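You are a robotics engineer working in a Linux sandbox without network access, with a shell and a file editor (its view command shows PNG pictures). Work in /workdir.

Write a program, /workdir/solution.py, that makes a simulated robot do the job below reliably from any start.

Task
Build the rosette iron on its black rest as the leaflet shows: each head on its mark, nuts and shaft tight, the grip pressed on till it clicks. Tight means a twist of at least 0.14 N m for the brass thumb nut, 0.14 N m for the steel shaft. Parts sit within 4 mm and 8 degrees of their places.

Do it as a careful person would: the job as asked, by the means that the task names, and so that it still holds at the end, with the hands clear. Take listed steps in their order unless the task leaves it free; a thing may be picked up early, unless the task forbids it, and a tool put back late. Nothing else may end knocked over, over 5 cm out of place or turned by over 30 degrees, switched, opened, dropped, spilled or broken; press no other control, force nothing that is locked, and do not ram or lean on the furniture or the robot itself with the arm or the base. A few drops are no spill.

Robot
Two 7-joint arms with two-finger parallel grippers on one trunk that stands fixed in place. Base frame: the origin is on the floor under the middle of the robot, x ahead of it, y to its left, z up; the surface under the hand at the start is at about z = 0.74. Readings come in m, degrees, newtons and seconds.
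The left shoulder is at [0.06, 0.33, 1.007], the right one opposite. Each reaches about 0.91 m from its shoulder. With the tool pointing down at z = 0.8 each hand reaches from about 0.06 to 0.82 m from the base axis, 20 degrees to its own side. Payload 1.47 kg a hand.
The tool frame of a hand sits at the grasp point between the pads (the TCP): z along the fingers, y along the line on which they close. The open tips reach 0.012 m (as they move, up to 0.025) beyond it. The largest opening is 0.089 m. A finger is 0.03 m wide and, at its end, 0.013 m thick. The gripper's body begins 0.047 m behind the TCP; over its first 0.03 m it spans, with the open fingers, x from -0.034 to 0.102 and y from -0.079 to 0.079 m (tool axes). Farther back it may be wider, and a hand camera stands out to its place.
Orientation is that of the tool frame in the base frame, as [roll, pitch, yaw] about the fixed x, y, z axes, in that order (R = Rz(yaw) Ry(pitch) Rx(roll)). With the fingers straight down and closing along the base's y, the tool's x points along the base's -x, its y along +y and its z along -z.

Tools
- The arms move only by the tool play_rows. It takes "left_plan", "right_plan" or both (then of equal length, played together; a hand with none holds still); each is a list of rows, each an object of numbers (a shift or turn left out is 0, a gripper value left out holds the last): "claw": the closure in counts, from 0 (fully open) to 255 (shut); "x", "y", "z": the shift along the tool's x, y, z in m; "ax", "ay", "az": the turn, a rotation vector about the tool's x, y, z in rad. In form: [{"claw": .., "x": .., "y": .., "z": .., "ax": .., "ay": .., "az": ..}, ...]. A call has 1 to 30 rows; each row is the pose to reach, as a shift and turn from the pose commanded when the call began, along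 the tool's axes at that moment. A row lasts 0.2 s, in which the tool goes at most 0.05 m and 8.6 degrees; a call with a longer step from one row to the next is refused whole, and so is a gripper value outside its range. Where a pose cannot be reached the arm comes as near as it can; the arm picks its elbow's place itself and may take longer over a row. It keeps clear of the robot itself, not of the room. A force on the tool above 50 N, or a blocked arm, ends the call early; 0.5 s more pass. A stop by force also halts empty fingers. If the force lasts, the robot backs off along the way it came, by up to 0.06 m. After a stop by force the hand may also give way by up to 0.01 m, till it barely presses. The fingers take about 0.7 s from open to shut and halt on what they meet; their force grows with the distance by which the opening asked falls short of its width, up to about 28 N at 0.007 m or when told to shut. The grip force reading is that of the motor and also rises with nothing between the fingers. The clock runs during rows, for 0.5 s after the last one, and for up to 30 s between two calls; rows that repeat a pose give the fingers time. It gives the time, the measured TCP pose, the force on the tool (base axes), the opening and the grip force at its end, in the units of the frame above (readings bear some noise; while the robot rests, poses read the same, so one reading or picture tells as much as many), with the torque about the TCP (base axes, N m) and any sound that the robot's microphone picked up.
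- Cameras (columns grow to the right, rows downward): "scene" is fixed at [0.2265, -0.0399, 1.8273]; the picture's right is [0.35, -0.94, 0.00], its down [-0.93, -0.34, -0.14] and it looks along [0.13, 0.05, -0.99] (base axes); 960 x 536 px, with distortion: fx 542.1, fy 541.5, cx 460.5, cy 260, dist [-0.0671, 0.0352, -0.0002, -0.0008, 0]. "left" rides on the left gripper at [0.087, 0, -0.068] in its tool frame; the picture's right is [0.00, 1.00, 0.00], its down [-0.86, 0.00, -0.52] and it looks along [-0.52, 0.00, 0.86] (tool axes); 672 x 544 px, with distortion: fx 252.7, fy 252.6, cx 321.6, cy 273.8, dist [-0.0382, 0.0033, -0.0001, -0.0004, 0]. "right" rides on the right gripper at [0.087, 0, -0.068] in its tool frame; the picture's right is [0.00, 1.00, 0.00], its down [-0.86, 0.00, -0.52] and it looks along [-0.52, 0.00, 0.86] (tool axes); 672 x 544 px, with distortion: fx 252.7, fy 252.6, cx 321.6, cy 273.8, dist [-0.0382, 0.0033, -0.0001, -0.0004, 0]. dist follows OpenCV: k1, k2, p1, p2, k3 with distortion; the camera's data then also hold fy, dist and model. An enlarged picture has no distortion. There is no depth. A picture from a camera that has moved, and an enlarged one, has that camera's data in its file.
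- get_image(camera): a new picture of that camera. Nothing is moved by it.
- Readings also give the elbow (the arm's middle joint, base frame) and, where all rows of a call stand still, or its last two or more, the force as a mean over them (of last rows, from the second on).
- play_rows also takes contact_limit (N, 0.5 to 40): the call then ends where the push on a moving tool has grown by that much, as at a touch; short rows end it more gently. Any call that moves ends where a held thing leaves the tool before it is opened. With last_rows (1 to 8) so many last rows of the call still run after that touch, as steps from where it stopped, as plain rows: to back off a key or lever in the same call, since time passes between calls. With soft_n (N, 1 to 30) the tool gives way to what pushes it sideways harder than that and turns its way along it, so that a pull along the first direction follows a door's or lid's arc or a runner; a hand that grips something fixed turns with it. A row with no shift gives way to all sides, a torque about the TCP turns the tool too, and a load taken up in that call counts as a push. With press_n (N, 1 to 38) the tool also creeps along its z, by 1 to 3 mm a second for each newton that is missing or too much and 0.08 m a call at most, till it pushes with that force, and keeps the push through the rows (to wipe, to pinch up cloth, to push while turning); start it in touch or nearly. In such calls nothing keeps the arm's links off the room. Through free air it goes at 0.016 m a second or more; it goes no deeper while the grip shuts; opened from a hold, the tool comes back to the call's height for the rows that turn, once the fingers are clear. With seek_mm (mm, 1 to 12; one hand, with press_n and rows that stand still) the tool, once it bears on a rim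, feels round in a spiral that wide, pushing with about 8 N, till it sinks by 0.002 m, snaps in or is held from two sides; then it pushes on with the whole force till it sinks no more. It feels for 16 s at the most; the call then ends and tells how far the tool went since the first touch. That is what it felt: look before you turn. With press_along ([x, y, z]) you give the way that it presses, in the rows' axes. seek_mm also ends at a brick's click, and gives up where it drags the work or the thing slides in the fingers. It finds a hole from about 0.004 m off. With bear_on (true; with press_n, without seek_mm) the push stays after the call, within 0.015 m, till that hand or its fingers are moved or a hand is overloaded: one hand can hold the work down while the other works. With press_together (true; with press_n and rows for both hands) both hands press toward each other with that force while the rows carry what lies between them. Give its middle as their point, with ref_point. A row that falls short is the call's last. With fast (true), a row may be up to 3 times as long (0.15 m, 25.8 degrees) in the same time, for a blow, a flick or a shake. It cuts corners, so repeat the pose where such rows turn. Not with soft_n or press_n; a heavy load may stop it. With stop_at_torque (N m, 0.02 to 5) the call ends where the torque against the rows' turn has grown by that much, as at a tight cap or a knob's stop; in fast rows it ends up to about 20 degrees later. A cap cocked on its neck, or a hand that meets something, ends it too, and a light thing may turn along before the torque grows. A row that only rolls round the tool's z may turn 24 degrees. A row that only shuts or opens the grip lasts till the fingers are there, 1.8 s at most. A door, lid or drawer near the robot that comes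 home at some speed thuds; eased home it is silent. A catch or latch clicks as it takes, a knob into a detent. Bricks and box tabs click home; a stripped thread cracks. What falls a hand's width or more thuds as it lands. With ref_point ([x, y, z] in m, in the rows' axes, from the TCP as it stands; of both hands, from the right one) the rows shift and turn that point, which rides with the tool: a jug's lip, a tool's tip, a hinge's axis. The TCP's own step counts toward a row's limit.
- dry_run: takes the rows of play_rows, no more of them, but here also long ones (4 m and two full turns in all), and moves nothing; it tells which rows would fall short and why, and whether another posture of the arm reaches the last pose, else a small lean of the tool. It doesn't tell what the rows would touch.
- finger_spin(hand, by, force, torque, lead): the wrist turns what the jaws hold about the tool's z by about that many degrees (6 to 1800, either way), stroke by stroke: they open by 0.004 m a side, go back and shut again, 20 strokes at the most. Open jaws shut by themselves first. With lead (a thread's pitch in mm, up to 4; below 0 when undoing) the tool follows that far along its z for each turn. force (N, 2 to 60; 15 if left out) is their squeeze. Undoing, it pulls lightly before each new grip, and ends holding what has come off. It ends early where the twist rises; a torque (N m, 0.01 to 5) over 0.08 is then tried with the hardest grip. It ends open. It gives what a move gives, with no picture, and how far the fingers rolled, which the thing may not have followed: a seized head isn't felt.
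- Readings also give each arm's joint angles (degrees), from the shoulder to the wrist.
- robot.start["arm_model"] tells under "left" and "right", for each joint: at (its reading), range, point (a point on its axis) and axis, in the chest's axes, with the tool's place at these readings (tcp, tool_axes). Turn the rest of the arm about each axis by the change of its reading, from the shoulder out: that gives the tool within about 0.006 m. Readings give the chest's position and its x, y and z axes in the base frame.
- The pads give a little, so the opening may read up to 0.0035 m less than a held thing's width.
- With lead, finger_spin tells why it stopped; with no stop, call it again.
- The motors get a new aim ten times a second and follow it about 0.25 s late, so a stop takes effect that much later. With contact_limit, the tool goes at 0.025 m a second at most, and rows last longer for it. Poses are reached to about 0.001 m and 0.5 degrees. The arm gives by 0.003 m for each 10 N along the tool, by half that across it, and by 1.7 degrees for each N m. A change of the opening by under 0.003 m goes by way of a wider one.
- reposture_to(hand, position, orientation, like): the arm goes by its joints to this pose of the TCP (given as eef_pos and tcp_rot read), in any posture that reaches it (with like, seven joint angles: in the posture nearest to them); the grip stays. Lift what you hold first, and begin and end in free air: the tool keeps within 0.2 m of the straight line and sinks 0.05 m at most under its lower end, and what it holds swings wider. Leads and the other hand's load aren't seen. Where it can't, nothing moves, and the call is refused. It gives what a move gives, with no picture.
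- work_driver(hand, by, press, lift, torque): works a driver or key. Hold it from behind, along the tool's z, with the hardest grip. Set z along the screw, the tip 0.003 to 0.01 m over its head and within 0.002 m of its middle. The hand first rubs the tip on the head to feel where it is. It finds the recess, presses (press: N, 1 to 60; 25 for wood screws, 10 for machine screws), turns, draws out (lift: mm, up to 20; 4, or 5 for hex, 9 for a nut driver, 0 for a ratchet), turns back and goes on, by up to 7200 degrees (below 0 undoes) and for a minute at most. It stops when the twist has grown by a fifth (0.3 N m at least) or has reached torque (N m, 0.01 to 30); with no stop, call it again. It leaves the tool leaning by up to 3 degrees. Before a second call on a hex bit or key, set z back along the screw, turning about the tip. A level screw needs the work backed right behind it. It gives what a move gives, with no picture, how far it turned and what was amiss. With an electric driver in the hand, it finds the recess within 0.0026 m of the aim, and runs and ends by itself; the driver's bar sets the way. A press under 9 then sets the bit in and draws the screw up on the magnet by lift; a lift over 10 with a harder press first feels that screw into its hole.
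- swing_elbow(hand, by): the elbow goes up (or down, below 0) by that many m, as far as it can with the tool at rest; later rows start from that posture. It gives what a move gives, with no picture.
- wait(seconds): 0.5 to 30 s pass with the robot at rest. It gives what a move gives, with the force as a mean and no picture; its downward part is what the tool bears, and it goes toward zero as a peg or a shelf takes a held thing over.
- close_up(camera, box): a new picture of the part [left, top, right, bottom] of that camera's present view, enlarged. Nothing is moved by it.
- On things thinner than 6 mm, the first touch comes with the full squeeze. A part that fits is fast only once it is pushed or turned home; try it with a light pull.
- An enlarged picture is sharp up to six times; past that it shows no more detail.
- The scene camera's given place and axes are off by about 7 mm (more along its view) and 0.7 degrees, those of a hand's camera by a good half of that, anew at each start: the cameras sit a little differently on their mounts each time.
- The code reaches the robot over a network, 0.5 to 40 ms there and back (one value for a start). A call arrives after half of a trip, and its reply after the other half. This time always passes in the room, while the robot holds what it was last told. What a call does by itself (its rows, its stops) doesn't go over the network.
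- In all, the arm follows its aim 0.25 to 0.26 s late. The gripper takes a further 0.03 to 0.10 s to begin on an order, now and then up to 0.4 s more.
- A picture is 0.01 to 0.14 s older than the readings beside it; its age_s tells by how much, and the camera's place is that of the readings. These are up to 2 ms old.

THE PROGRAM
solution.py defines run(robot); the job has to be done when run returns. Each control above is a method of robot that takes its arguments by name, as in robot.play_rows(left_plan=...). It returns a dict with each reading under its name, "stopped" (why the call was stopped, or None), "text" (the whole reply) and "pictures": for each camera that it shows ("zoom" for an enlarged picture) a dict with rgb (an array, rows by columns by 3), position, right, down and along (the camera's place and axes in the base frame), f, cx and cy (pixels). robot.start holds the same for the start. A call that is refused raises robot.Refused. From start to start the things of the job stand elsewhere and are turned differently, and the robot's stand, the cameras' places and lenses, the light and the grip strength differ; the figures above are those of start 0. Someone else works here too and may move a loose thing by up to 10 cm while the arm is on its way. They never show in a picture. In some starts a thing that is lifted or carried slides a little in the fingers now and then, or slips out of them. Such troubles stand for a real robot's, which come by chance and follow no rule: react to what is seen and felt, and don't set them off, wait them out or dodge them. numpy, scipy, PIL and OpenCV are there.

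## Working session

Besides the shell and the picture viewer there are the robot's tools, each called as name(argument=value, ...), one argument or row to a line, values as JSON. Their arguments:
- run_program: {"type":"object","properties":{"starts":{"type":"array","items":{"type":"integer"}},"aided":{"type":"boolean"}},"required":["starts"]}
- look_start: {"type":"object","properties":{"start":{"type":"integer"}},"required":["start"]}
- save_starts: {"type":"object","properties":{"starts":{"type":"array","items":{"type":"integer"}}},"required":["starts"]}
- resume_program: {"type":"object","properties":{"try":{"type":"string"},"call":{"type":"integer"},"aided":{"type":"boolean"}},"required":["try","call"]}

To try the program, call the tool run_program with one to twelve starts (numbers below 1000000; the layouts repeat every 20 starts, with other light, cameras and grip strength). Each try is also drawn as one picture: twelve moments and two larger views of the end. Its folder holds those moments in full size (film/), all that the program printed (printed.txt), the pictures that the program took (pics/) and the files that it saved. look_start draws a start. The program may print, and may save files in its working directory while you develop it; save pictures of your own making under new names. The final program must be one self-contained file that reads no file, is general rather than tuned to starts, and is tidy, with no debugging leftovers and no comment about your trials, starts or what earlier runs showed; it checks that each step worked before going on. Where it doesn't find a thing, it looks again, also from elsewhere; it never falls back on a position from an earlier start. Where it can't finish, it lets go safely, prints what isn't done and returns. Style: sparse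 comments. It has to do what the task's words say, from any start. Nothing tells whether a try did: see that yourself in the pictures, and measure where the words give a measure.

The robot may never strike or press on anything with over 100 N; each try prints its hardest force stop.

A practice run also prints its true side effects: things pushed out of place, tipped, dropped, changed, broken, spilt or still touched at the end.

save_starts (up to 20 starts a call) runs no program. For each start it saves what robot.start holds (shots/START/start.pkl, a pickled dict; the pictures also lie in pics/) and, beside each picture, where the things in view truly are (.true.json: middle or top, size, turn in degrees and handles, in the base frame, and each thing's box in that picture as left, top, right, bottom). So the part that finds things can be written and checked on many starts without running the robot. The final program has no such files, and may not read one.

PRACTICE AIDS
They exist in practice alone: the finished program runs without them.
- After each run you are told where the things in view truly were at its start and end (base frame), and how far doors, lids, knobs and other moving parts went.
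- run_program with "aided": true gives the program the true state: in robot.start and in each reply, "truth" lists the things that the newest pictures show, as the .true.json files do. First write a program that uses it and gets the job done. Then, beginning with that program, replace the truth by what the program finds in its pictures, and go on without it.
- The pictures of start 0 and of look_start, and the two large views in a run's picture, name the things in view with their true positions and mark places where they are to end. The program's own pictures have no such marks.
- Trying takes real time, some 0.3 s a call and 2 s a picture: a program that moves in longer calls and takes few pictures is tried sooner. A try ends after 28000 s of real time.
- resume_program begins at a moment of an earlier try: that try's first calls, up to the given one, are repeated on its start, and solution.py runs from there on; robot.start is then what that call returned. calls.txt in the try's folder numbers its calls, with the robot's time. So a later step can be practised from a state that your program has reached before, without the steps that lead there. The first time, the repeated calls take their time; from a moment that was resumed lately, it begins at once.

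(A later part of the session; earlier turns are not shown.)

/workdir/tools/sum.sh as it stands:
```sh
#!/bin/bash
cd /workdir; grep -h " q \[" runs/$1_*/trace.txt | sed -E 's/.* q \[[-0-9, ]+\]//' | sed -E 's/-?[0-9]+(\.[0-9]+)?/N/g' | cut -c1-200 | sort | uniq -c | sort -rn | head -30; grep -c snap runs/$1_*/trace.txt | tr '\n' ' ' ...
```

run_program(
  starts=[139,140,141,142,143,144,145,146,147,148,149,150],
  aided=true,
)

```text
start 139: the program ran to its end; ended at 1061 s after 547 calls; force stops 0; side effects: none; picture: runs/035_start139/film.png
truly, at the start (base frame, m): star head middle [0.416, 0.264, 0.778], turned -104.0 degrees; heart head middle [0.514, 0.233, 0.773], turned 161.0 degrees; wheel head middle [0.366, 0.482, 0.777], turned 130.0 degrees; flower head middle [0.56, 0.144, 0.773], turned 161.0 degrees; steel cross middle [0.356, -0.283, 0.762], turned 84.0 degrees; copper splash guard middle [0.45, -0.083, 0.753], turned -47.0 degrees; brass thumb nut middle [0.565, 0.07, 0.746], turned -22.0 degrees; brass thumb nut middle [0.569, -0.006, 0.746], turned 86.0 degrees; brass thumb nut middle [0.281, 0.041, 0.746], turned 169.0 degrees; brass thumb nut middle [0.582, -0.119, 0.75], turned 53.0 degrees; steel shaft middle [0.535, -0.143, 0.799], turned -90.0 degrees; wooden grip middle [0.517, 0.069, 0.782], turned -70.0 degrees; green silicone mat middle [0.417, 0.354, 0.742], turned -109.0 degrees; green drying board middle [0.435, -0.155, 0.759], turned -90.0 degrees; black iron rest middle [0.4, 0.09, 0.746], turned -90.0 degrees; iron leaflet middle [0.769, 0.09, 0.873], turned -91.0 degrees
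truly, at the end (base frame, m): star head middle [0.364, 0.13, 0.782], turned -91.0 degrees; heart head middle [0.356, 0.051, 0.782], turned -93.0 degrees; wheel head middle [0.441, 0.051, 0.782], turned 91.0 degrees; flower head middle [0.44, 0.131, 0.782], turned 151.0 degrees; steel cross middle [0.401, 0.09, 0.81], turned 90.0 degrees; copper splash guard middle [0.401, 0.091, 0.866], turned -17.0 degrees; brass thumb nut middle [0.441, 0.051, 0.805], turned -23.0 degrees; brass thumb nut middle [0.44, 0.131, 0.805], turned 107.0 degrees; brass thumb nut middle [0.361, 0.13, 0.805], turned -180.0 degrees; brass thumb nut middle [0.361, 0.051, 0.805], turned 60.0 degrees; wooden grip middle [0.401, 0.09, 0.914], turned -55.0 degrees; yellow mould pin middle [0.496, -0.405, 0.78], turned -90.0 degrees; short mould wall middle [0.422, -0.425, 0.779], turned -90.0 degrees; yellow mould pin middle [0.496, -0.455, 0.78], turned -90.0 degrees; yellow mould pin middle [0.496, -0.505, 0.78], turned -90.0 degrees; long mould wall middle [0.37, -0.48, 0.779], turned -90.0 degrees
[524] the grip on the shaft: the grip is not where it was
[547] The iron is built.
[547] t 1060.5 calls 547 cpu 114

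start 140: the program ran to its end; ended at 1057 s after 547 calls; force stops 0; side effects: none; picture: runs/035_start140/film.png
truly, at the start (base frame, m): star head middle [0.435, 0.372, 0.773], turned -32.0 degrees; heart head middle [0.297, 0.271, 0.776], turned -48.0 degrees; wheel head middle [0.566, 0.244, 0.773], turned 146.0 degrees; flower head middle [0.591, 0.097, 0.773], turned -45.0 degrees; steel cross middle [0.425, -0.255, 0.763], turned -90.0 degrees; copper splash guard middle [0.473, -0.365, 0.753], turned 144.0 degrees; brass thumb nut middle [0.288, -0.052, 0.746], turned -12.0 degrees; brass thumb nut middle [0.323, -0.424, 0.746], turned 118.0 degrees; brass thumb nut middle [0.46, -0.145, 0.754], turned -10.0 degrees; brass thumb nut middle [0.648, -0.335, 0.746], turned 171.0 degrees; steel shaft middle [0.535, -0.243, 0.799], turned -90.0 degrees; wooden grip middle [0.574, -0.055, 0.782], turned 83.0 degrees; green drying board middle [0.435, -0.255, 0.759], turned -90.0 degrees; black iron rest middle [0.4, -0.01, 0.746], turned -90.0 degrees; green silicone mat middle [0.41, 0.225, 0.742], turned -90.0 degrees; iron leaflet middle [0.77, 0.029, 0.873], turned -83.0 degrees
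truly, at the end (base frame, m): star head middle [0.362, 0.03, 0.782], turned -90.0 degrees; heart head middle [0.356, -0.049, 0.782], turned -91.0 degrees; wheel head middle [0.44, -0.05, 0.782], turned 132.0 degrees; flower head middle [0.441, 0.029, 0.782], turned -33.0 degrees; steel cross middle [0.4, -0.01, 0.81], turned -90.0 degrees; copper splash guard middle [0.4, -0.011, 0.866], turned -155.0 degrees; brass thumb nut middle [0.441, 0.029, 0.805], turned 14.0 degrees; brass thumb nut middle [0.361, -0.05, 0.805], turned 144.0 degrees; brass thumb nut middle [0.36, 0.03, 0.805], turned -11.0 degrees; brass thumb nut middle [0.44, -0.05, 0.805], turned -179.0 degrees; steel shaft middle [0.4, -0.01, 0.864], turned -41.0 degrees; wooden grip middle [0.4, -0.01, 0.914], turned 98.0 degrees; yellow mould pin middle [0.496, -0.506, 0.78], turned -90.0 degrees; short mould wall middle [0.422, -0.525, 0.779], turned -90.0 degrees; yellow mould pin middle [0.496, -0.555, 0.78], turned -90.0 degrees; yellow mould pin middle [0.496, -0.605, 0.78], turned -90.0 degrees
[236] a nut on the star head: the nut slipped
[368] a nut on the heart head: the nut is not where it was
[547] The iron is built.
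[547] t 1057.1 calls 547 cpu 116

start 141: the program ran to its end; ended at 1017 s after 495 calls; force stops 0; side effects: none; picture: runs/035_start141/film.png
truly, at the start (base frame, m): star head middle [0.638, 0.17, 0.773], turned 166.0 degrees; heart head middle [0.433, 0.445, 0.778], turned -95.0 degrees; wheel head middle [0.654, 0.266, 0.773], turned -11.0 degrees; flower head middle [0.635, 0.081, 0.773], turned -178.0 degrees; steel cross middle [0.484, -0.016, 0.763], turned -78.0 degrees; copper splash guard middle [0.474, -0.176, 0.753], turned 112.0 degrees; brass thumb nut middle [0.549, -0.204, 0.754], turned 149.0 degrees; brass thumb nut middle [0.385, 0.142, 0.746], turned 155.0 degrees; brass thumb nut middle [0.796, -0.11, 0.746], turned -91.0 degrees; brass thumb nut middle [0.721, -0.14, 0.746], turned 41.0 degrees; steel shaft middle [0.61, -0.081, 0.799], turned -87.0 degrees; wooden grip middle [0.678, -0.26, 0.782], turned 58.0 degrees; green drying board middle [0.511, -0.098, 0.759], turned -87.0 degrees; black iron rest middle [0.5, 0.14, 0.746], turned -90.0 degrees; short mould wall middle [0.522, -0.375, 0.779], turned -90.0 degrees; yellow mould pin middle [0.596, -0.355, 0.78], turned -90.0 degrees
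truly, at the end (base frame, m): star head middle [0.461, 0.178, 0.782], turned -163.0 degrees; heart head middle [0.454, 0.101, 0.782], turned -90.0 degrees; wheel head middle [0.54, 0.099, 0.782], turned -3.0 degrees; flower head middle [0.541, 0.179, 0.782], turned -153.0 degrees; steel cross middle [0.5, 0.139, 0.81], turned -91.0 degrees; copper splash guard middle [0.5, 0.14, 0.866], turned 143.0 degrees; brass thumb nut middle [0.46, 0.181, 0.805], turned 160.0 degrees; brass thumb nut middle [0.541, 0.179, 0.805], turned 148.0 degrees; brass thumb nut middle [0.459, 0.101, 0.805], turned -80.0 degrees; brass thumb nut middle [0.54, 0.099, 0.805], turned 71.0 degrees; steel shaft middle [0.5, 0.139, 0.864], turned -55.0 degrees; wooden grip middle [0.5, 0.139, 0.914], turned 103.0 degrees; long mould wall middle [0.42, -0.43, 0.779], turned -90.0 degrees; short mould wall middle [0.522, -0.375, 0.779], turned -90.0 degrees; long mould wall middle [0.47, -0.43, 0.779], turned -90.0 degrees; yellow mould pin middle [0.596, -0.355, 0.78], turned -90.0 degrees
[270] a nut on the wheel head: the fingers missed the nut
[495] The iron is built.
[495] t 1016.9 calls 495 cpu 113

start 142: the program ran to its end; ended at 1383 s after 683 calls; force stops 2, the hardest at 52 N; side effects: none; picture: runs/035_start142/film.png
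truly, at the start (base frame, m): star head middle [0.624, 0.121, 0.773], turned 179.0 degrees; heart head middle [0.48, 0.347, 0.778], turned 112.0 degrees; wheel head middle [0.472, 0.196, 0.778], turned -47.0 degrees; flower head middle [0.626, 0.229, 0.773], turned -113.0 degrees; steel cross middle [0.483, -0.293, 0.763], turned -77.0 degrees; copper splash guard middle [0.63, -0.056, 0.745], turned 54.0 degrees; brass thumb nut middle [0.454, 0.116, 0.746], turned -141.0 degrees; brass thumb nut middle [0.527, -0.4, 0.754], turned -41.0 degrees; brass thumb nut middle [0.515, -0.122, 0.746], turned 115.0 degrees; brass thumb nut middle [0.636, -0.358, 0.754], turned -40.0 degrees; steel shaft middle [0.587, -0.256, 0.799], turned -77.0 degrees; wooden grip middle [0.595, 0.034, 0.782], turned -45.0 degrees; green silicone mat middle [0.461, 0.263, 0.742], turned -90.0 degrees; green drying board middle [0.492, -0.291, 0.759], turned -77.0 degrees; black iron rest middle [0.45, -0.01, 0.746], turned -90.0 degrees; yellow mould pin middle [0.546, -0.505, 0.78], turned -90.0 degrees
truly, at the end (base frame, m): star head middle [0.409, 0.028, 0.782], turned -162.0 degrees; heart head middle [0.404, -0.05, 0.782], turned -90.0 degrees; wheel head middle [0.489, -0.049, 0.782], turned -91.0 degrees; flower head middle [0.489, 0.029, 0.782], turned -88.0 degrees; steel cross middle [0.449, -0.01, 0.81], turned -90.0 degrees; copper splash guard middle [0.448, -0.01, 0.866], turned 69.0 degrees; brass thumb nut middle [0.489, 0.029, 0.805], turned 143.0 degrees; brass thumb nut middle [0.409, -0.05, 0.805], turned 2.0 degrees; brass thumb nut middle [0.408, 0.03, 0.805], turned 113.0 degrees; brass thumb nut middle [0.489, -0.049, 0.805], turned -39.0 degrees; steel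 shaft middle [0.449, -0.01, 0.864], turned -44.0 degrees; wooden grip middle [0.449, -0.01, 0.914], turned -57.0 degrees; short mould wall middle [0.472, -0.525, 0.779], turned -90.0 degrees; yellow mould pin middle [0.546, -0.505, 0.78], turned -90.0 degrees; long mould wall middle [0.42, -0.58, 0.779], turned -90.0 degrees; yellow mould pin middle [0.546, -0.555, 0.78], turned -90.0 degrees
[483] the guard on the shaft: the guard slipped
[498] the guard on the shaft: the fingers met something beside the guard
[500] the guard on the shaft: the right arm fell short
[520] the guard on the shaft: the fingers met something beside the guard
[533] the guard on the shaft: the left arm did not get through: stopped in row 3 (left hand): the force on the tool 
[554] the guard on the shaft: the fingers met something beside the guard
[570] the guard on the shaft: the fingers met something beside the guard
[586] the guard on the shaft: the left arm fell short
[608] the guard on the shaft: the fingers met something beside the guard
[610] the guard on the shaft: the right arm fell short
[625] the guard on the shaft: the left arm did not get through: stopped in row 3 (left hand): the force on the tool 
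[683] The iron is built.
[683] t 1382.9 calls 683 cpu 175

start 143: the program ran to its end; ended at 1236 s after 602 calls; force stops 0; side effects: none; picture: runs/035_start143/film.png
truly, at the start (base frame, m): star head middle [0.466, 0.361, 0.778], turned 46.0 degrees; heart head middle [0.66, 0.415, 0.773], turned -162.0 degrees; wheel head middle [0.491, 0.528, 0.773], turned 123.0 degrees; flower head middle [0.348, 0.302, 0.776], turned 116.0 degrees; steel cross middle [0.475, -0.105, 0.763], turned -90.0 degrees; copper splash guard middle [0.529, -0.268, 0.745], turned 41.0 degrees; brass thumb nut middle [0.372, 0.023, 0.75], turned -178.0 degrees; brass thumb nut middle [0.429, -0.183, 0.754], turned -179.0 degrees; brass thumb nut middle [0.551, -0.185, 0.754], turned -32.0 degrees; brass thumb nut middle [0.667, -0.176, 0.746], turned -91.0 degrees; steel shaft middle [0.585, -0.093, 0.799], turned -90.0 degrees; wooden grip middle [0.587, 0.108, 0.782], turned 126.0 degrees; green silicone mat middle [0.486, 0.352, 0.742], turned -102.0 degrees; green drying board middle [0.485, -0.105, 0.759], turned -90.0 degrees; black iron rest middle [0.45, 0.14, 0.746], turned -90.0 degrees; yellow mould pin middle [0.546, -0.355, 0.78], turned -90.0 degrees
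truly, at the end (base frame, m): star head middle [0.41, 0.183, 0.782], turned 53.0 degrees; heart head middle [0.405, 0.102, 0.782], turned -91.0 degrees; wheel head middle [0.491, 0.101, 0.782], turned 89.0 degrees; flower head middle [0.491, 0.18, 0.782], turned 91.0 degrees; steel cross middle [0.45, 0.14, 0.81], turned -90.0 degrees; copper splash guard middle [0.451, 0.141, 0.866], turned 69.0 degrees; brass thumb nut middle [0.41, 0.102, 0.805], turned -46.0 degrees; brass thumb nut middle [0.412, 0.181, 0.805], turned -153.0 degrees; brass thumb nut middle [0.491, 0.18, 0.805], turned -22.0 degrees; brass thumb nut middle [0.491, 0.101, 0.805], turned -10.0 degrees; steel shaft middle [0.45, 0.14, 0.864], turned -57.0 degrees; wooden grip middle [0.45, 0.14, 0.914], turned 126.0 degrees; short mould wall middle [0.472, -0.375, 0.779], turned -90.0 degrees; yellow mould pin middle [0.546, -0.355, 0.78], turned -90.0 degrees; long mould wall middle [0.42, -0.43, 0.779], turned -90.0 degrees; yellow mould pin middle [0.546, -0.405, 0.78], turned -90.0 degrees
[130] a nut on the flower head: the fingers missed the nut
[203] a nut on the star head: the nut slipped
[284] a nut on the star head: the nut did not go on
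[602] The iron is built.
[602] t 1236.0 calls 602 cpu 151

start 144: the program ran to its end; ended at 1149 s after 580 calls; force stops 0; side effects: none; picture: runs/035_start144/film.png
truly, at the start (base frame, m): star head middle [0.625, 0.196, 0.773], turned 14.0 degrees; heart head middle [0.6, 0.067, 0.773], turned -81.0 degrees; wheel head middle [0.479, 0.279, 0.778], turned 101.0 degrees; flower head middle [0.443, 0.394, 0.773], turned 30.0 degrees; steel cross middle [0.508, -0.29, 0.763], turned 86.0 degrees; copper splash guard middle [0.372, -0.248, 0.753], turned -76.0 degrees; brass thumb nut middle [0.338, -0.112, 0.746], turned 22.0 degrees; brass thumb nut middle [0.631, -0.356, 0.75], turned 91.0 degrees; brass thumb nut middle [0.677, -0.273, 0.746], turned -118.0 degrees; brass thumb nut middle [0.425, -0.408, 0.746], turned 140.0 degrees; steel shaft middle [0.585, -0.243, 0.799], turned -90.0 degrees; wooden grip middle [0.421, -0.332, 0.79], turned -155.0 degrees; green silicone mat middle [0.443, 0.216, 0.742], turned -91.0 degrees; black iron rest middle [0.45, -0.01, 0.746], turned -90.0 degrees; green drying board middle [0.485, -0.255, 0.759], turned -90.0 degrees; iron leaflet middle [0.812, 0.007, 0.873], turned -98.0 degrees
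truly, at the end (base frame, m): star head middle [0.41, 0.032, 0.782], turned -17.0 degrees; heart head middle [0.405, -0.05, 0.782], turned -90.0 degrees; wheel head middle [0.491, -0.049, 0.782], turned 90.0 degrees; flower head middle [0.489, 0.03, 0.782], turned -31.0 degrees; steel cross middle [0.45, -0.01, 0.81], turned 90.0 degrees; copper splash guard middle [0.45, -0.009, 0.866], turned -57.0 degrees; brass thumb nut middle [0.489, 0.03, 0.805], turned 47.0 degrees; brass thumb nut middle [0.409, 0.029, 0.805], turned 57.0 degrees; brass thumb nut middle [0.491, -0.049, 0.805], turned -106.0 degrees; brass thumb nut middle [0.41, -0.05, 0.805], turned -166.0 degrees; steel shaft middle [0.45, -0.01, 0.864], turned -55.0 degrees; wooden grip middle [0.45, -0.01, 0.914], turned -108.0 degrees; short mould wall middle [0.472, -0.525, 0.779], turned -90.0 degrees; yellow mould pin middle [0.546, -0.506, 0.78], turned -90.0 degrees; long mould wall middle [0.42, -0.58, 0.779], turned -90.0 degrees; yellow mould pin middle [0.546, -0.555, 0.78], turned -90.0 degrees
[314] a nut on the wheel head: the nut slipped
[532] the guard on the shaft: the guard slipped
[580] The iron is built.
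[580] t 1149.0 calls 580 cpu 135

start 145: the program ran to its end; ended at 1079 s after 553 calls; force stops 0; side effects: none; picture: runs/035_start145/film.png
truly, at the start (base frame, m): star head middle [0.547, 0.169, 0.773], turned -99.0 degrees; heart head middle [0.455, 0.345, 0.778], turned 71.0 degrees; wheel head middle [0.579, 0.404, 0.773], turned -1.0 degrees; flower head middle [0.363, 0.538, 0.773], turned -103.0 degrees; steel cross middle [0.574, 0.057, 0.759], turned -169.0 degrees; copper splash guard middle [0.439, -0.112, 0.753], turned 48.0 degrees; brass thumb nut middle [0.63, -0.275, 0.746], turned 37.0 degrees; brass thumb nut middle [0.576, -0.189, 0.754], turned -19.0 degrees; brass thumb nut middle [0.638, -0.113, 0.746], turned 28.0 degrees; brass thumb nut middle [0.361, -0.052, 0.754], turned -86.0 degrees; steel shaft middle [0.552, -0.104, 0.799], turned -91.0 degrees; wooden grip middle [0.266, 0.006, 0.782], turned 81.0 degrees; green drying board middle [0.452, -0.114, 0.759], turned -91.0 degrees; green silicone mat middle [0.404, 0.353, 0.742], turned -85.0 degrees; yellow mould pin middle [0.496, -0.356, 0.78], turned -90.0 degrees; black iron rest middle [0.4, 0.14, 0.746], turned -90.0 degrees
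truly, at the end (base frame, m): star head middle [0.363, 0.18, 0.782], turned -91.0 degrees; heart head middle [0.355, 0.101, 0.782], turned -90.0 degrees; wheel head middle [0.44, 0.1, 0.782], turned -47.0 degrees; flower head middle [0.441, 0.179, 0.782], turned -150.0 degrees; steel cross middle [0.401, 0.139, 0.81], turned 179.0 degrees; copper splash guard middle [0.401, 0.139, 0.866], turned 81.0 degrees; brass thumb nut middle [0.44, 0.1, 0.805], turned 62.0 degrees; brass thumb nut middle [0.361, 0.18, 0.805], turned -6.0 degrees; brass thumb nut middle [0.36, 0.101, 0.805], turned 52.0 degrees; brass thumb nut middle [0.441, 0.179, 0.805], turned -72.0 degrees; steel shaft middle [0.401, 0.139, 0.864], turned -60.0 degrees; wooden grip middle [0.401, 0.139, 0.914], turned 81.0 degrees; yellow mould pin middle [0.496, -0.356, 0.78], turned -90.0 degrees; short mould wall middle [0.422, -0.375, 0.779], turned -90.0 degrees; yellow mould pin middle [0.496, -0.405, 0.78], turned -90.0 degrees; yellow mould pin middle [0.496, -0.455, 0.78], turned -90.0 degrees
[553] The iron is built.
[553] t 1078.7 calls 553 cpu 95

start 146: the program ran to its end; ended at 975 s after 467 calls; force stops 0; side effects: none; picture: runs/035_start146/film.png
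truly, at the start (base frame, m): star head middle [0.476, 0.279, 0.778], turned -155.0 degrees; heart head middle [0.364, 0.297, 0.778], turned 35.0 degrees; wheel head middle [0.277, 0.281, 0.777], turned 67.0 degrees; flower head middle [0.535, 0.05, 0.773], turned -144.0 degrees; steel cross middle [0.382, -0.196, 0.763], turned 154.0 degrees; copper splash guard middle [0.586, -0.347, 0.749], turned 11.0 degrees; brass thumb nut middle [0.527, -0.426, 0.746], turned 77.0 degrees; brass thumb nut middle [0.582, -0.071, 0.746], turned -124.0 degrees; brass thumb nut middle [0.431, -0.418, 0.746], turned -16.0 degrees; brass thumb nut middle [0.347, -0.408, 0.746], turned 81.0 degrees; steel shaft middle [0.52, -0.219, 0.799], turned -86.0 degrees; wooden grip middle [0.431, 0.143, 0.787], turned -42.0 degrees; black iron rest middle [0.4, -0.01, 0.746], turned -90.0 degrees; green silicone mat middle [0.389, 0.233, 0.742], turned -85.0 degrees; iron leaflet middle [0.733, -0.037, 0.873], turned -90.0 degrees; green drying board middle [0.421, -0.238, 0.759], turned -86.0 degrees
truly, at the end (base frame, m): star head middle [0.36, 0.029, 0.782], turned 127.0 degrees; heart head middle [0.356, -0.05, 0.782], turned -91.0 degrees; wheel head middle [0.441, -0.049, 0.782], turned 43.0 degrees; flower head middle [0.44, 0.03, 0.782], turned -149.0 degrees; steel cross middle [0.401, -0.01, 0.81], turned -179.0 degrees; copper splash guard middle [0.4, -0.01, 0.866], turned 51.0 degrees; brass thumb nut middle [0.361, -0.05, 0.805], turned 81.0 degrees; brass thumb nut middle [0.44, 0.03, 0.805], turned -158.0 degrees; brass thumb nut middle [0.362, 0.03, 0.805], turned 12.0 degrees; brass thumb nut middle [0.441, -0.049, 0.805], turned 99.0 degrees; steel shaft middle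 [0.401, -0.01, 0.864], turned -50.0 degrees; wooden grip middle [0.401, -0.01, 0.914], turned -74.0 degrees; yellow mould pin middle [0.496, -0.505, 0.78], turned -90.0 degrees; short mould wall middle [0.422, -0.525, 0.779], turned -90.0 degrees; yellow mould pin middle [0.496, -0.555, 0.78], turned -90.0 degrees; yellow mould pin middle [0.496, -0.605, 0.78], turned -90.0 degrees
[467] The iron is built.
[467] t 974.5 calls 467 cpu 106

start 147: the program ran to its end; ended at 921 s after 434 calls; force stops 0; side effects: none; picture: runs/035_start147/film.png
truly, at the start (base frame, m): star head middle [0.533, 0.386, 0.773], turned -126.0 degrees; heart head middle [0.674, 0.231, 0.773], turned -21.0 degrees; wheel head middle [0.385, 0.242, 0.776], turned 90.0 degrees; flower head middle [0.644, -0.016, 0.773], turned -49.0 degrees; steel cross middle [0.532, -0.187, 0.763], turned 25.0 degrees; copper splash guard middle [0.549, -0.344, 0.753], turned -73.0 degrees; brass thumb nut middle [0.372, -0.147, 0.746], turned 174.0 degrees; brass thumb nut middle [0.653, -0.288, 0.754], turned -65.0 degrees; brass thumb nut middle [0.474, -0.397, 0.746], turned 173.0 degrees; brass thumb nut middle [0.383, -0.094, 0.746], turned 137.0 degrees; steel shaft middle [0.635, -0.243, 0.799], turned -90.0 degrees; wooden grip middle [0.432, -0.247, 0.79], turned -137.0 degrees; green drying board middle [0.535, -0.255, 0.759], turned -90.0 degrees; iron leaflet middle [0.827, -0.05, 0.873], turned -85.0 degrees; black iron rest middle [0.5, -0.01, 0.746], turned -90.0 degrees; yellow mould pin middle [0.596, -0.505, 0.78], turned -90.0 degrees
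truly, at the end (base frame, m): star head middle [0.462, 0.027, 0.782], turned -163.0 degrees; heart head middle [0.455, -0.051, 0.782], turned -90.0 degrees; wheel head middle [0.54, -0.051, 0.782], turned 44.0 degrees; flower head middle [0.541, 0.029, 0.782], turned -31.0 degrees; steel cross middle [0.501, -0.011, 0.81], turned 0.0 degrees; copper splash guard middle [0.501, -0.012, 0.866], turned -43.0 degrees; brass thumb nut middle [0.541, 0.029, 0.805], turned -173.0 degrees; brass thumb nut middle [0.46, -0.051, 0.805], turned -19.0 degrees; brass thumb nut middle [0.54, -0.051, 0.805], turned -175.0 degrees; brass thumb nut middle [0.461, 0.029, 0.805], turned 135.0 degrees; steel shaft middle [0.501, -0.011, 0.864], turned -60.0 degrees; wooden grip middle [0.501, -0.011, 0.914], turned -107.0 degrees; long mould wall middle [0.42, -0.58, 0.779], turned -90.0 degrees; short mould wall middle [0.522, -0.525, 0.779], turned -90.0 degrees; long mould wall middle [0.47, -0.58, 0.779], turned -90.0 degrees; yellow mould pin middle [0.596, -0.505, 0.78], turned -90.0 degrees
[434] The iron is built.
[434] t 921.1 calls 434 cpu 91

start 148: the program ran to its end; ended at 1078 s after 548 calls; force stops 0; side effects: none; picture: runs/035_start148/film.png
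truly, at the start (base frame, m): star head middle [0.603, 0.116, 0.773], turned -91.0 degrees; heart head middle [0.554, 0.3, 0.778], turned 62.0 degrees; wheel head middle [0.438, 0.545, 0.773], turned -78.0 degrees; flower head middle [0.381, 0.337, 0.778], turned 123.0 degrees; steel cross middle [0.499, -0.054, 0.763], turned 85.0 degrees; copper splash guard middle [0.485, -0.24, 0.75], turned -128.0 degrees; brass thumb nut middle [0.636, -0.069, 0.746], turned 101.0 degrees; brass thumb nut middle [0.312, -0.053, 0.746], turned -177.0 degrees; brass thumb nut middle [0.333, 0.081, 0.746], turned 177.0 degrees; brass thumb nut middle [0.421, -0.226, 0.75], turned 109.0 degrees; steel shaft middle [0.585, -0.093, 0.799], turned -90.0 degrees; wooden grip middle [0.454, 0.252, 0.782], turned 59.0 degrees; green drying board middle [0.485, -0.105, 0.759], turned -90.0 degrees; black iron rest middle [0.45, 0.14, 0.746], turned -90.0 degrees; green silicone mat middle [0.46, 0.375, 0.742], turned -90.0 degrees; yellow mould pin middle [0.546, -0.355, 0.78], turned -90.0 degrees
truly, at the end (base frame, m): star head middle [0.411, 0.182, 0.782], turned -17.0 degrees; heart head middle [0.407, 0.099, 0.782], turned -90.0 degrees; wheel head middle [0.49, 0.1, 0.782], turned -135.0 degrees; flower head middle [0.49, 0.179, 0.782], turned 149.0 degrees; steel cross middle [0.45, 0.14, 0.81], turned 90.0 degrees; copper splash guard middle [0.45, 0.14, 0.866], turned -99.0 degrees; brass thumb nut middle [0.412, 0.099, 0.805], turned 113.0 degrees; brass thumb nut middle [0.411, 0.179, 0.805], turned 164.0 degrees; brass thumb nut middle [0.49, 0.179, 0.805], turned -171.0 degrees; brass thumb nut middle [0.49, 0.1, 0.805], turned 61.0 degrees; steel shaft middle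 [0.45, 0.14, 0.864], turned -56.0 degrees; wooden grip middle [0.45, 0.14, 0.914], turned 43.0 degrees; short mould wall middle [0.472, -0.375, 0.779], turned -90.0 degrees; yellow mould pin middle [0.546, -0.355, 0.78], turned -90.0 degrees; long mould wall middle [0.42, -0.43, 0.779], turned -90.0 degrees; yellow mould pin middle [0.546, -0.405, 0.78], turned -90.0 degrees
[548] The iron is built.
[548] t 1078.4 calls 548 cpu 108

start 149: the program ran to its end; ended at 901 s after 419 calls; force stops 0; side effects: none; picture: runs/035_start149/film.png
truly, at the start (base frame, m): star head middle [0.654, 0.317, 0.773], turned -98.0 degrees; heart head middle [0.669, 0.42, 0.773], turned -102.0 degrees; wheel head middle [0.491, 0.493, 0.773], turned -102.0 degrees; flower head middle [0.438, 0.221, 0.777], turned 103.0 degrees; steel cross middle [0.514, -0.081, 0.763], turned -17.0 degrees; copper splash guard middle [0.389, -0.235, 0.752], turned 169.0 degrees; brass thumb nut middle [0.391, 0.004, 0.746], turned 13.0 degrees; brass thumb nut middle [0.489, -0.324, 0.746], turned -118.0 degrees; brass thumb nut middle [0.721, -0.153, 0.746], turned 88.0 degrees; brass thumb nut middle [0.735, -0.243, 0.746], turned -17.0 degrees; steel shaft middle [0.635, -0.143, 0.799], turned -90.0 degrees; wooden grip middle [0.633, 0.176, 0.782], turned 11.0 degrees; green drying board middle [0.535, -0.155, 0.759], turned -90.0 degrees; green silicone mat middle [0.51, 0.325, 0.742], turned -90.0 degrees; black iron rest middle [0.5, 0.09, 0.746], turned -90.0 degrees; yellow mould pin middle [0.596, -0.405, 0.78], turned -90.0 degrees
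truly, at the end (base frame, m): star head middle [0.463, 0.129, 0.782], turned -90.0 degrees; heart head middle [0.456, 0.049, 0.782], turned -90.0 degrees; wheel head middle [0.54, 0.049, 0.782], turned -135.0 degrees; flower head middle [0.54, 0.129, 0.782], turned 151.0 degrees; steel cross middle [0.501, 0.088, 0.81], turned 0.0 degrees; copper splash guard middle [0.5, 0.088, 0.866], turned -160.0 degrees; brass thumb nut middle [0.54, 0.129, 0.805], turned 30.0 degrees; brass thumb nut middle [0.461, 0.129, 0.805], turned -91.0 degrees; brass thumb nut middle [0.461, 0.049, 0.805], turned 99.0 degrees; brass thumb nut middle [0.54, 0.049, 0.805], turned -9.0 degrees; steel shaft middle [0.501, 0.088, 0.864], turned -62.0 degrees; wooden grip middle [0.501, 0.088, 0.914], turned -4.0 degrees; long mould wall middle [0.42, -0.48, 0.779], turned -90.0 degrees; short mould wall middle [0.522, -0.425, 0.779], turned -90.0 degrees; long mould wall middle [0.47, -0.48, 0.779], turned -90.0 degrees; yellow mould pin middle [0.596, -0.405, 0.78], turned -90.0 degrees
[419] The iron is built.
[419] t 901.4 calls 419 cpu 92

start 150: the program ran to its end; ended at 934 s after 449 calls; force stops 0; side effects: none; picture: runs/035_start150/film.png
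truly, at the start (base frame, m): star head middle [0.412, 0.23, 0.778], turned -12.0 degrees; heart head middle [0.528, 0.334, 0.776], turned 132.0 degrees; wheel head middle [0.601, -0.018, 0.773], turned -112.0 degrees; flower head middle [0.396, 0.133, 0.778], turned -159.0 degrees; steel cross middle [0.438, -0.258, 0.763], turned -143.0 degrees; copper splash guard middle [0.453, -0.395, 0.753], turned -171.0 degrees; brass thumb nut middle [0.34, -0.382, 0.754], turned 165.0 degrees; brass thumb nut middle [0.519, -0.005, 0.746], turned -111.0 degrees; brass thumb nut middle [0.571, -0.109, 0.746], turned 153.0 degrees; brass thumb nut middle [0.718, -0.302, 0.746], turned 163.0 degrees; steel shaft middle [0.535, -0.293, 0.799], turned -90.0 degrees; wooden grip middle [0.28, -0.25, 0.782], turned -43.0 degrees; green silicone mat middle [0.471, 0.213, 0.742], turned -79.0 degrees; black iron rest middle [0.4, -0.06, 0.746], turned -90.0 degrees; green drying board middle [0.435, -0.305, 0.759], turned -90.0 degrees; iron leaflet middle [0.777, -0.024, 0.873], turned -86.0 degrees
truly, at the end (base frame, m): star head middle [0.363, -0.017, 0.782], turned -20.0 degrees; heart head middle [0.356, -0.1, 0.782], turned -91.0 degrees; wheel head middle [0.44, -0.1, 0.782], turned -90.0 degrees; flower head middle [0.44, -0.02, 0.782], turned -150.0 degrees; steel cross middle [0.401, -0.06, 0.81], turned -90.0 degrees; copper splash guard middle [0.401, -0.06, 0.866], turned -126.0 degrees; brass thumb nut middle [0.44, -0.1, 0.805], turned 172.0 degrees; brass thumb nut middle [0.44, -0.02, 0.805], turned -144.0 degrees; brass thumb nut middle [0.362, -0.02, 0.805], turned 133.0 degrees; brass thumb nut middle [0.361, -0.1, 0.805], turned -170.0 degrees; steel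 shaft middle [0.401, -0.06, 0.864], turned -42.0 degrees; wooden grip middle [0.401, -0.06, 0.914], turned -29.0 degrees; yellow mould pin middle [0.496, -0.555, 0.78], turned -90.0 degrees; short mould wall middle [0.422, -0.575, 0.779], turned -90.0 degrees; yellow mould pin middle [0.496, -0.605, 0.78], turned -90.0 degrees; yellow mould pin middle [0.496, -0.655, 0.78], turned -90.0 degrees
[449] The iron is built.
[449] t 934.0 calls 449 cpu 94
```

```bash
cd /workdir && ls && cmp solution.py final_034.py; timeout 100 tools/sum.sh 035
```

```text
cal10.pkl
cal2.pkl
exp
final_034.py
pics
runs
shots
solution.py
src
src_014
src_020
src_027
src_028
src_029
src_030
src_032
src_033
src_034
start0
tools
v
   4642  
    203  stopped in row N (right hand): TOUCH got
    133  stopped in row N (left hand): TOUCH got
     81  stopped in row N (right hand): the torque grew by the amount asked; the commanded pose is now the measured one
     57  stopped in row N (left hand): the torque grew by the amount asked; the commanded pose is now the measured one
      6  heard: snap | stopped in row N (right hand): TOUCH got
      6  heard: snap | stopped in row N (left hand): TOUCH got
      3  stopped in row N (right hand): the held thing left the tool; the commanded pose is now the measured one
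      2  stopped in row N (left hand): the force on the tool passed its limit at N N (the readings are from after the stop); the commanded pose is now the measured one
      1  stopped in row N (left hand): the held thing left the tool; the commanded pose is now the measured one
      1  heard: thud | stopped in row N (right hand): the held thing left the tool; the commanded pose is now the measured one
139:1 140:1 141:1 142:1 143:1 144:1 145:1 146:1 147:1 148:1 149:1 150:1 cmp: EOF on ‘final_034.py’ after byte 108617, line 2157
```

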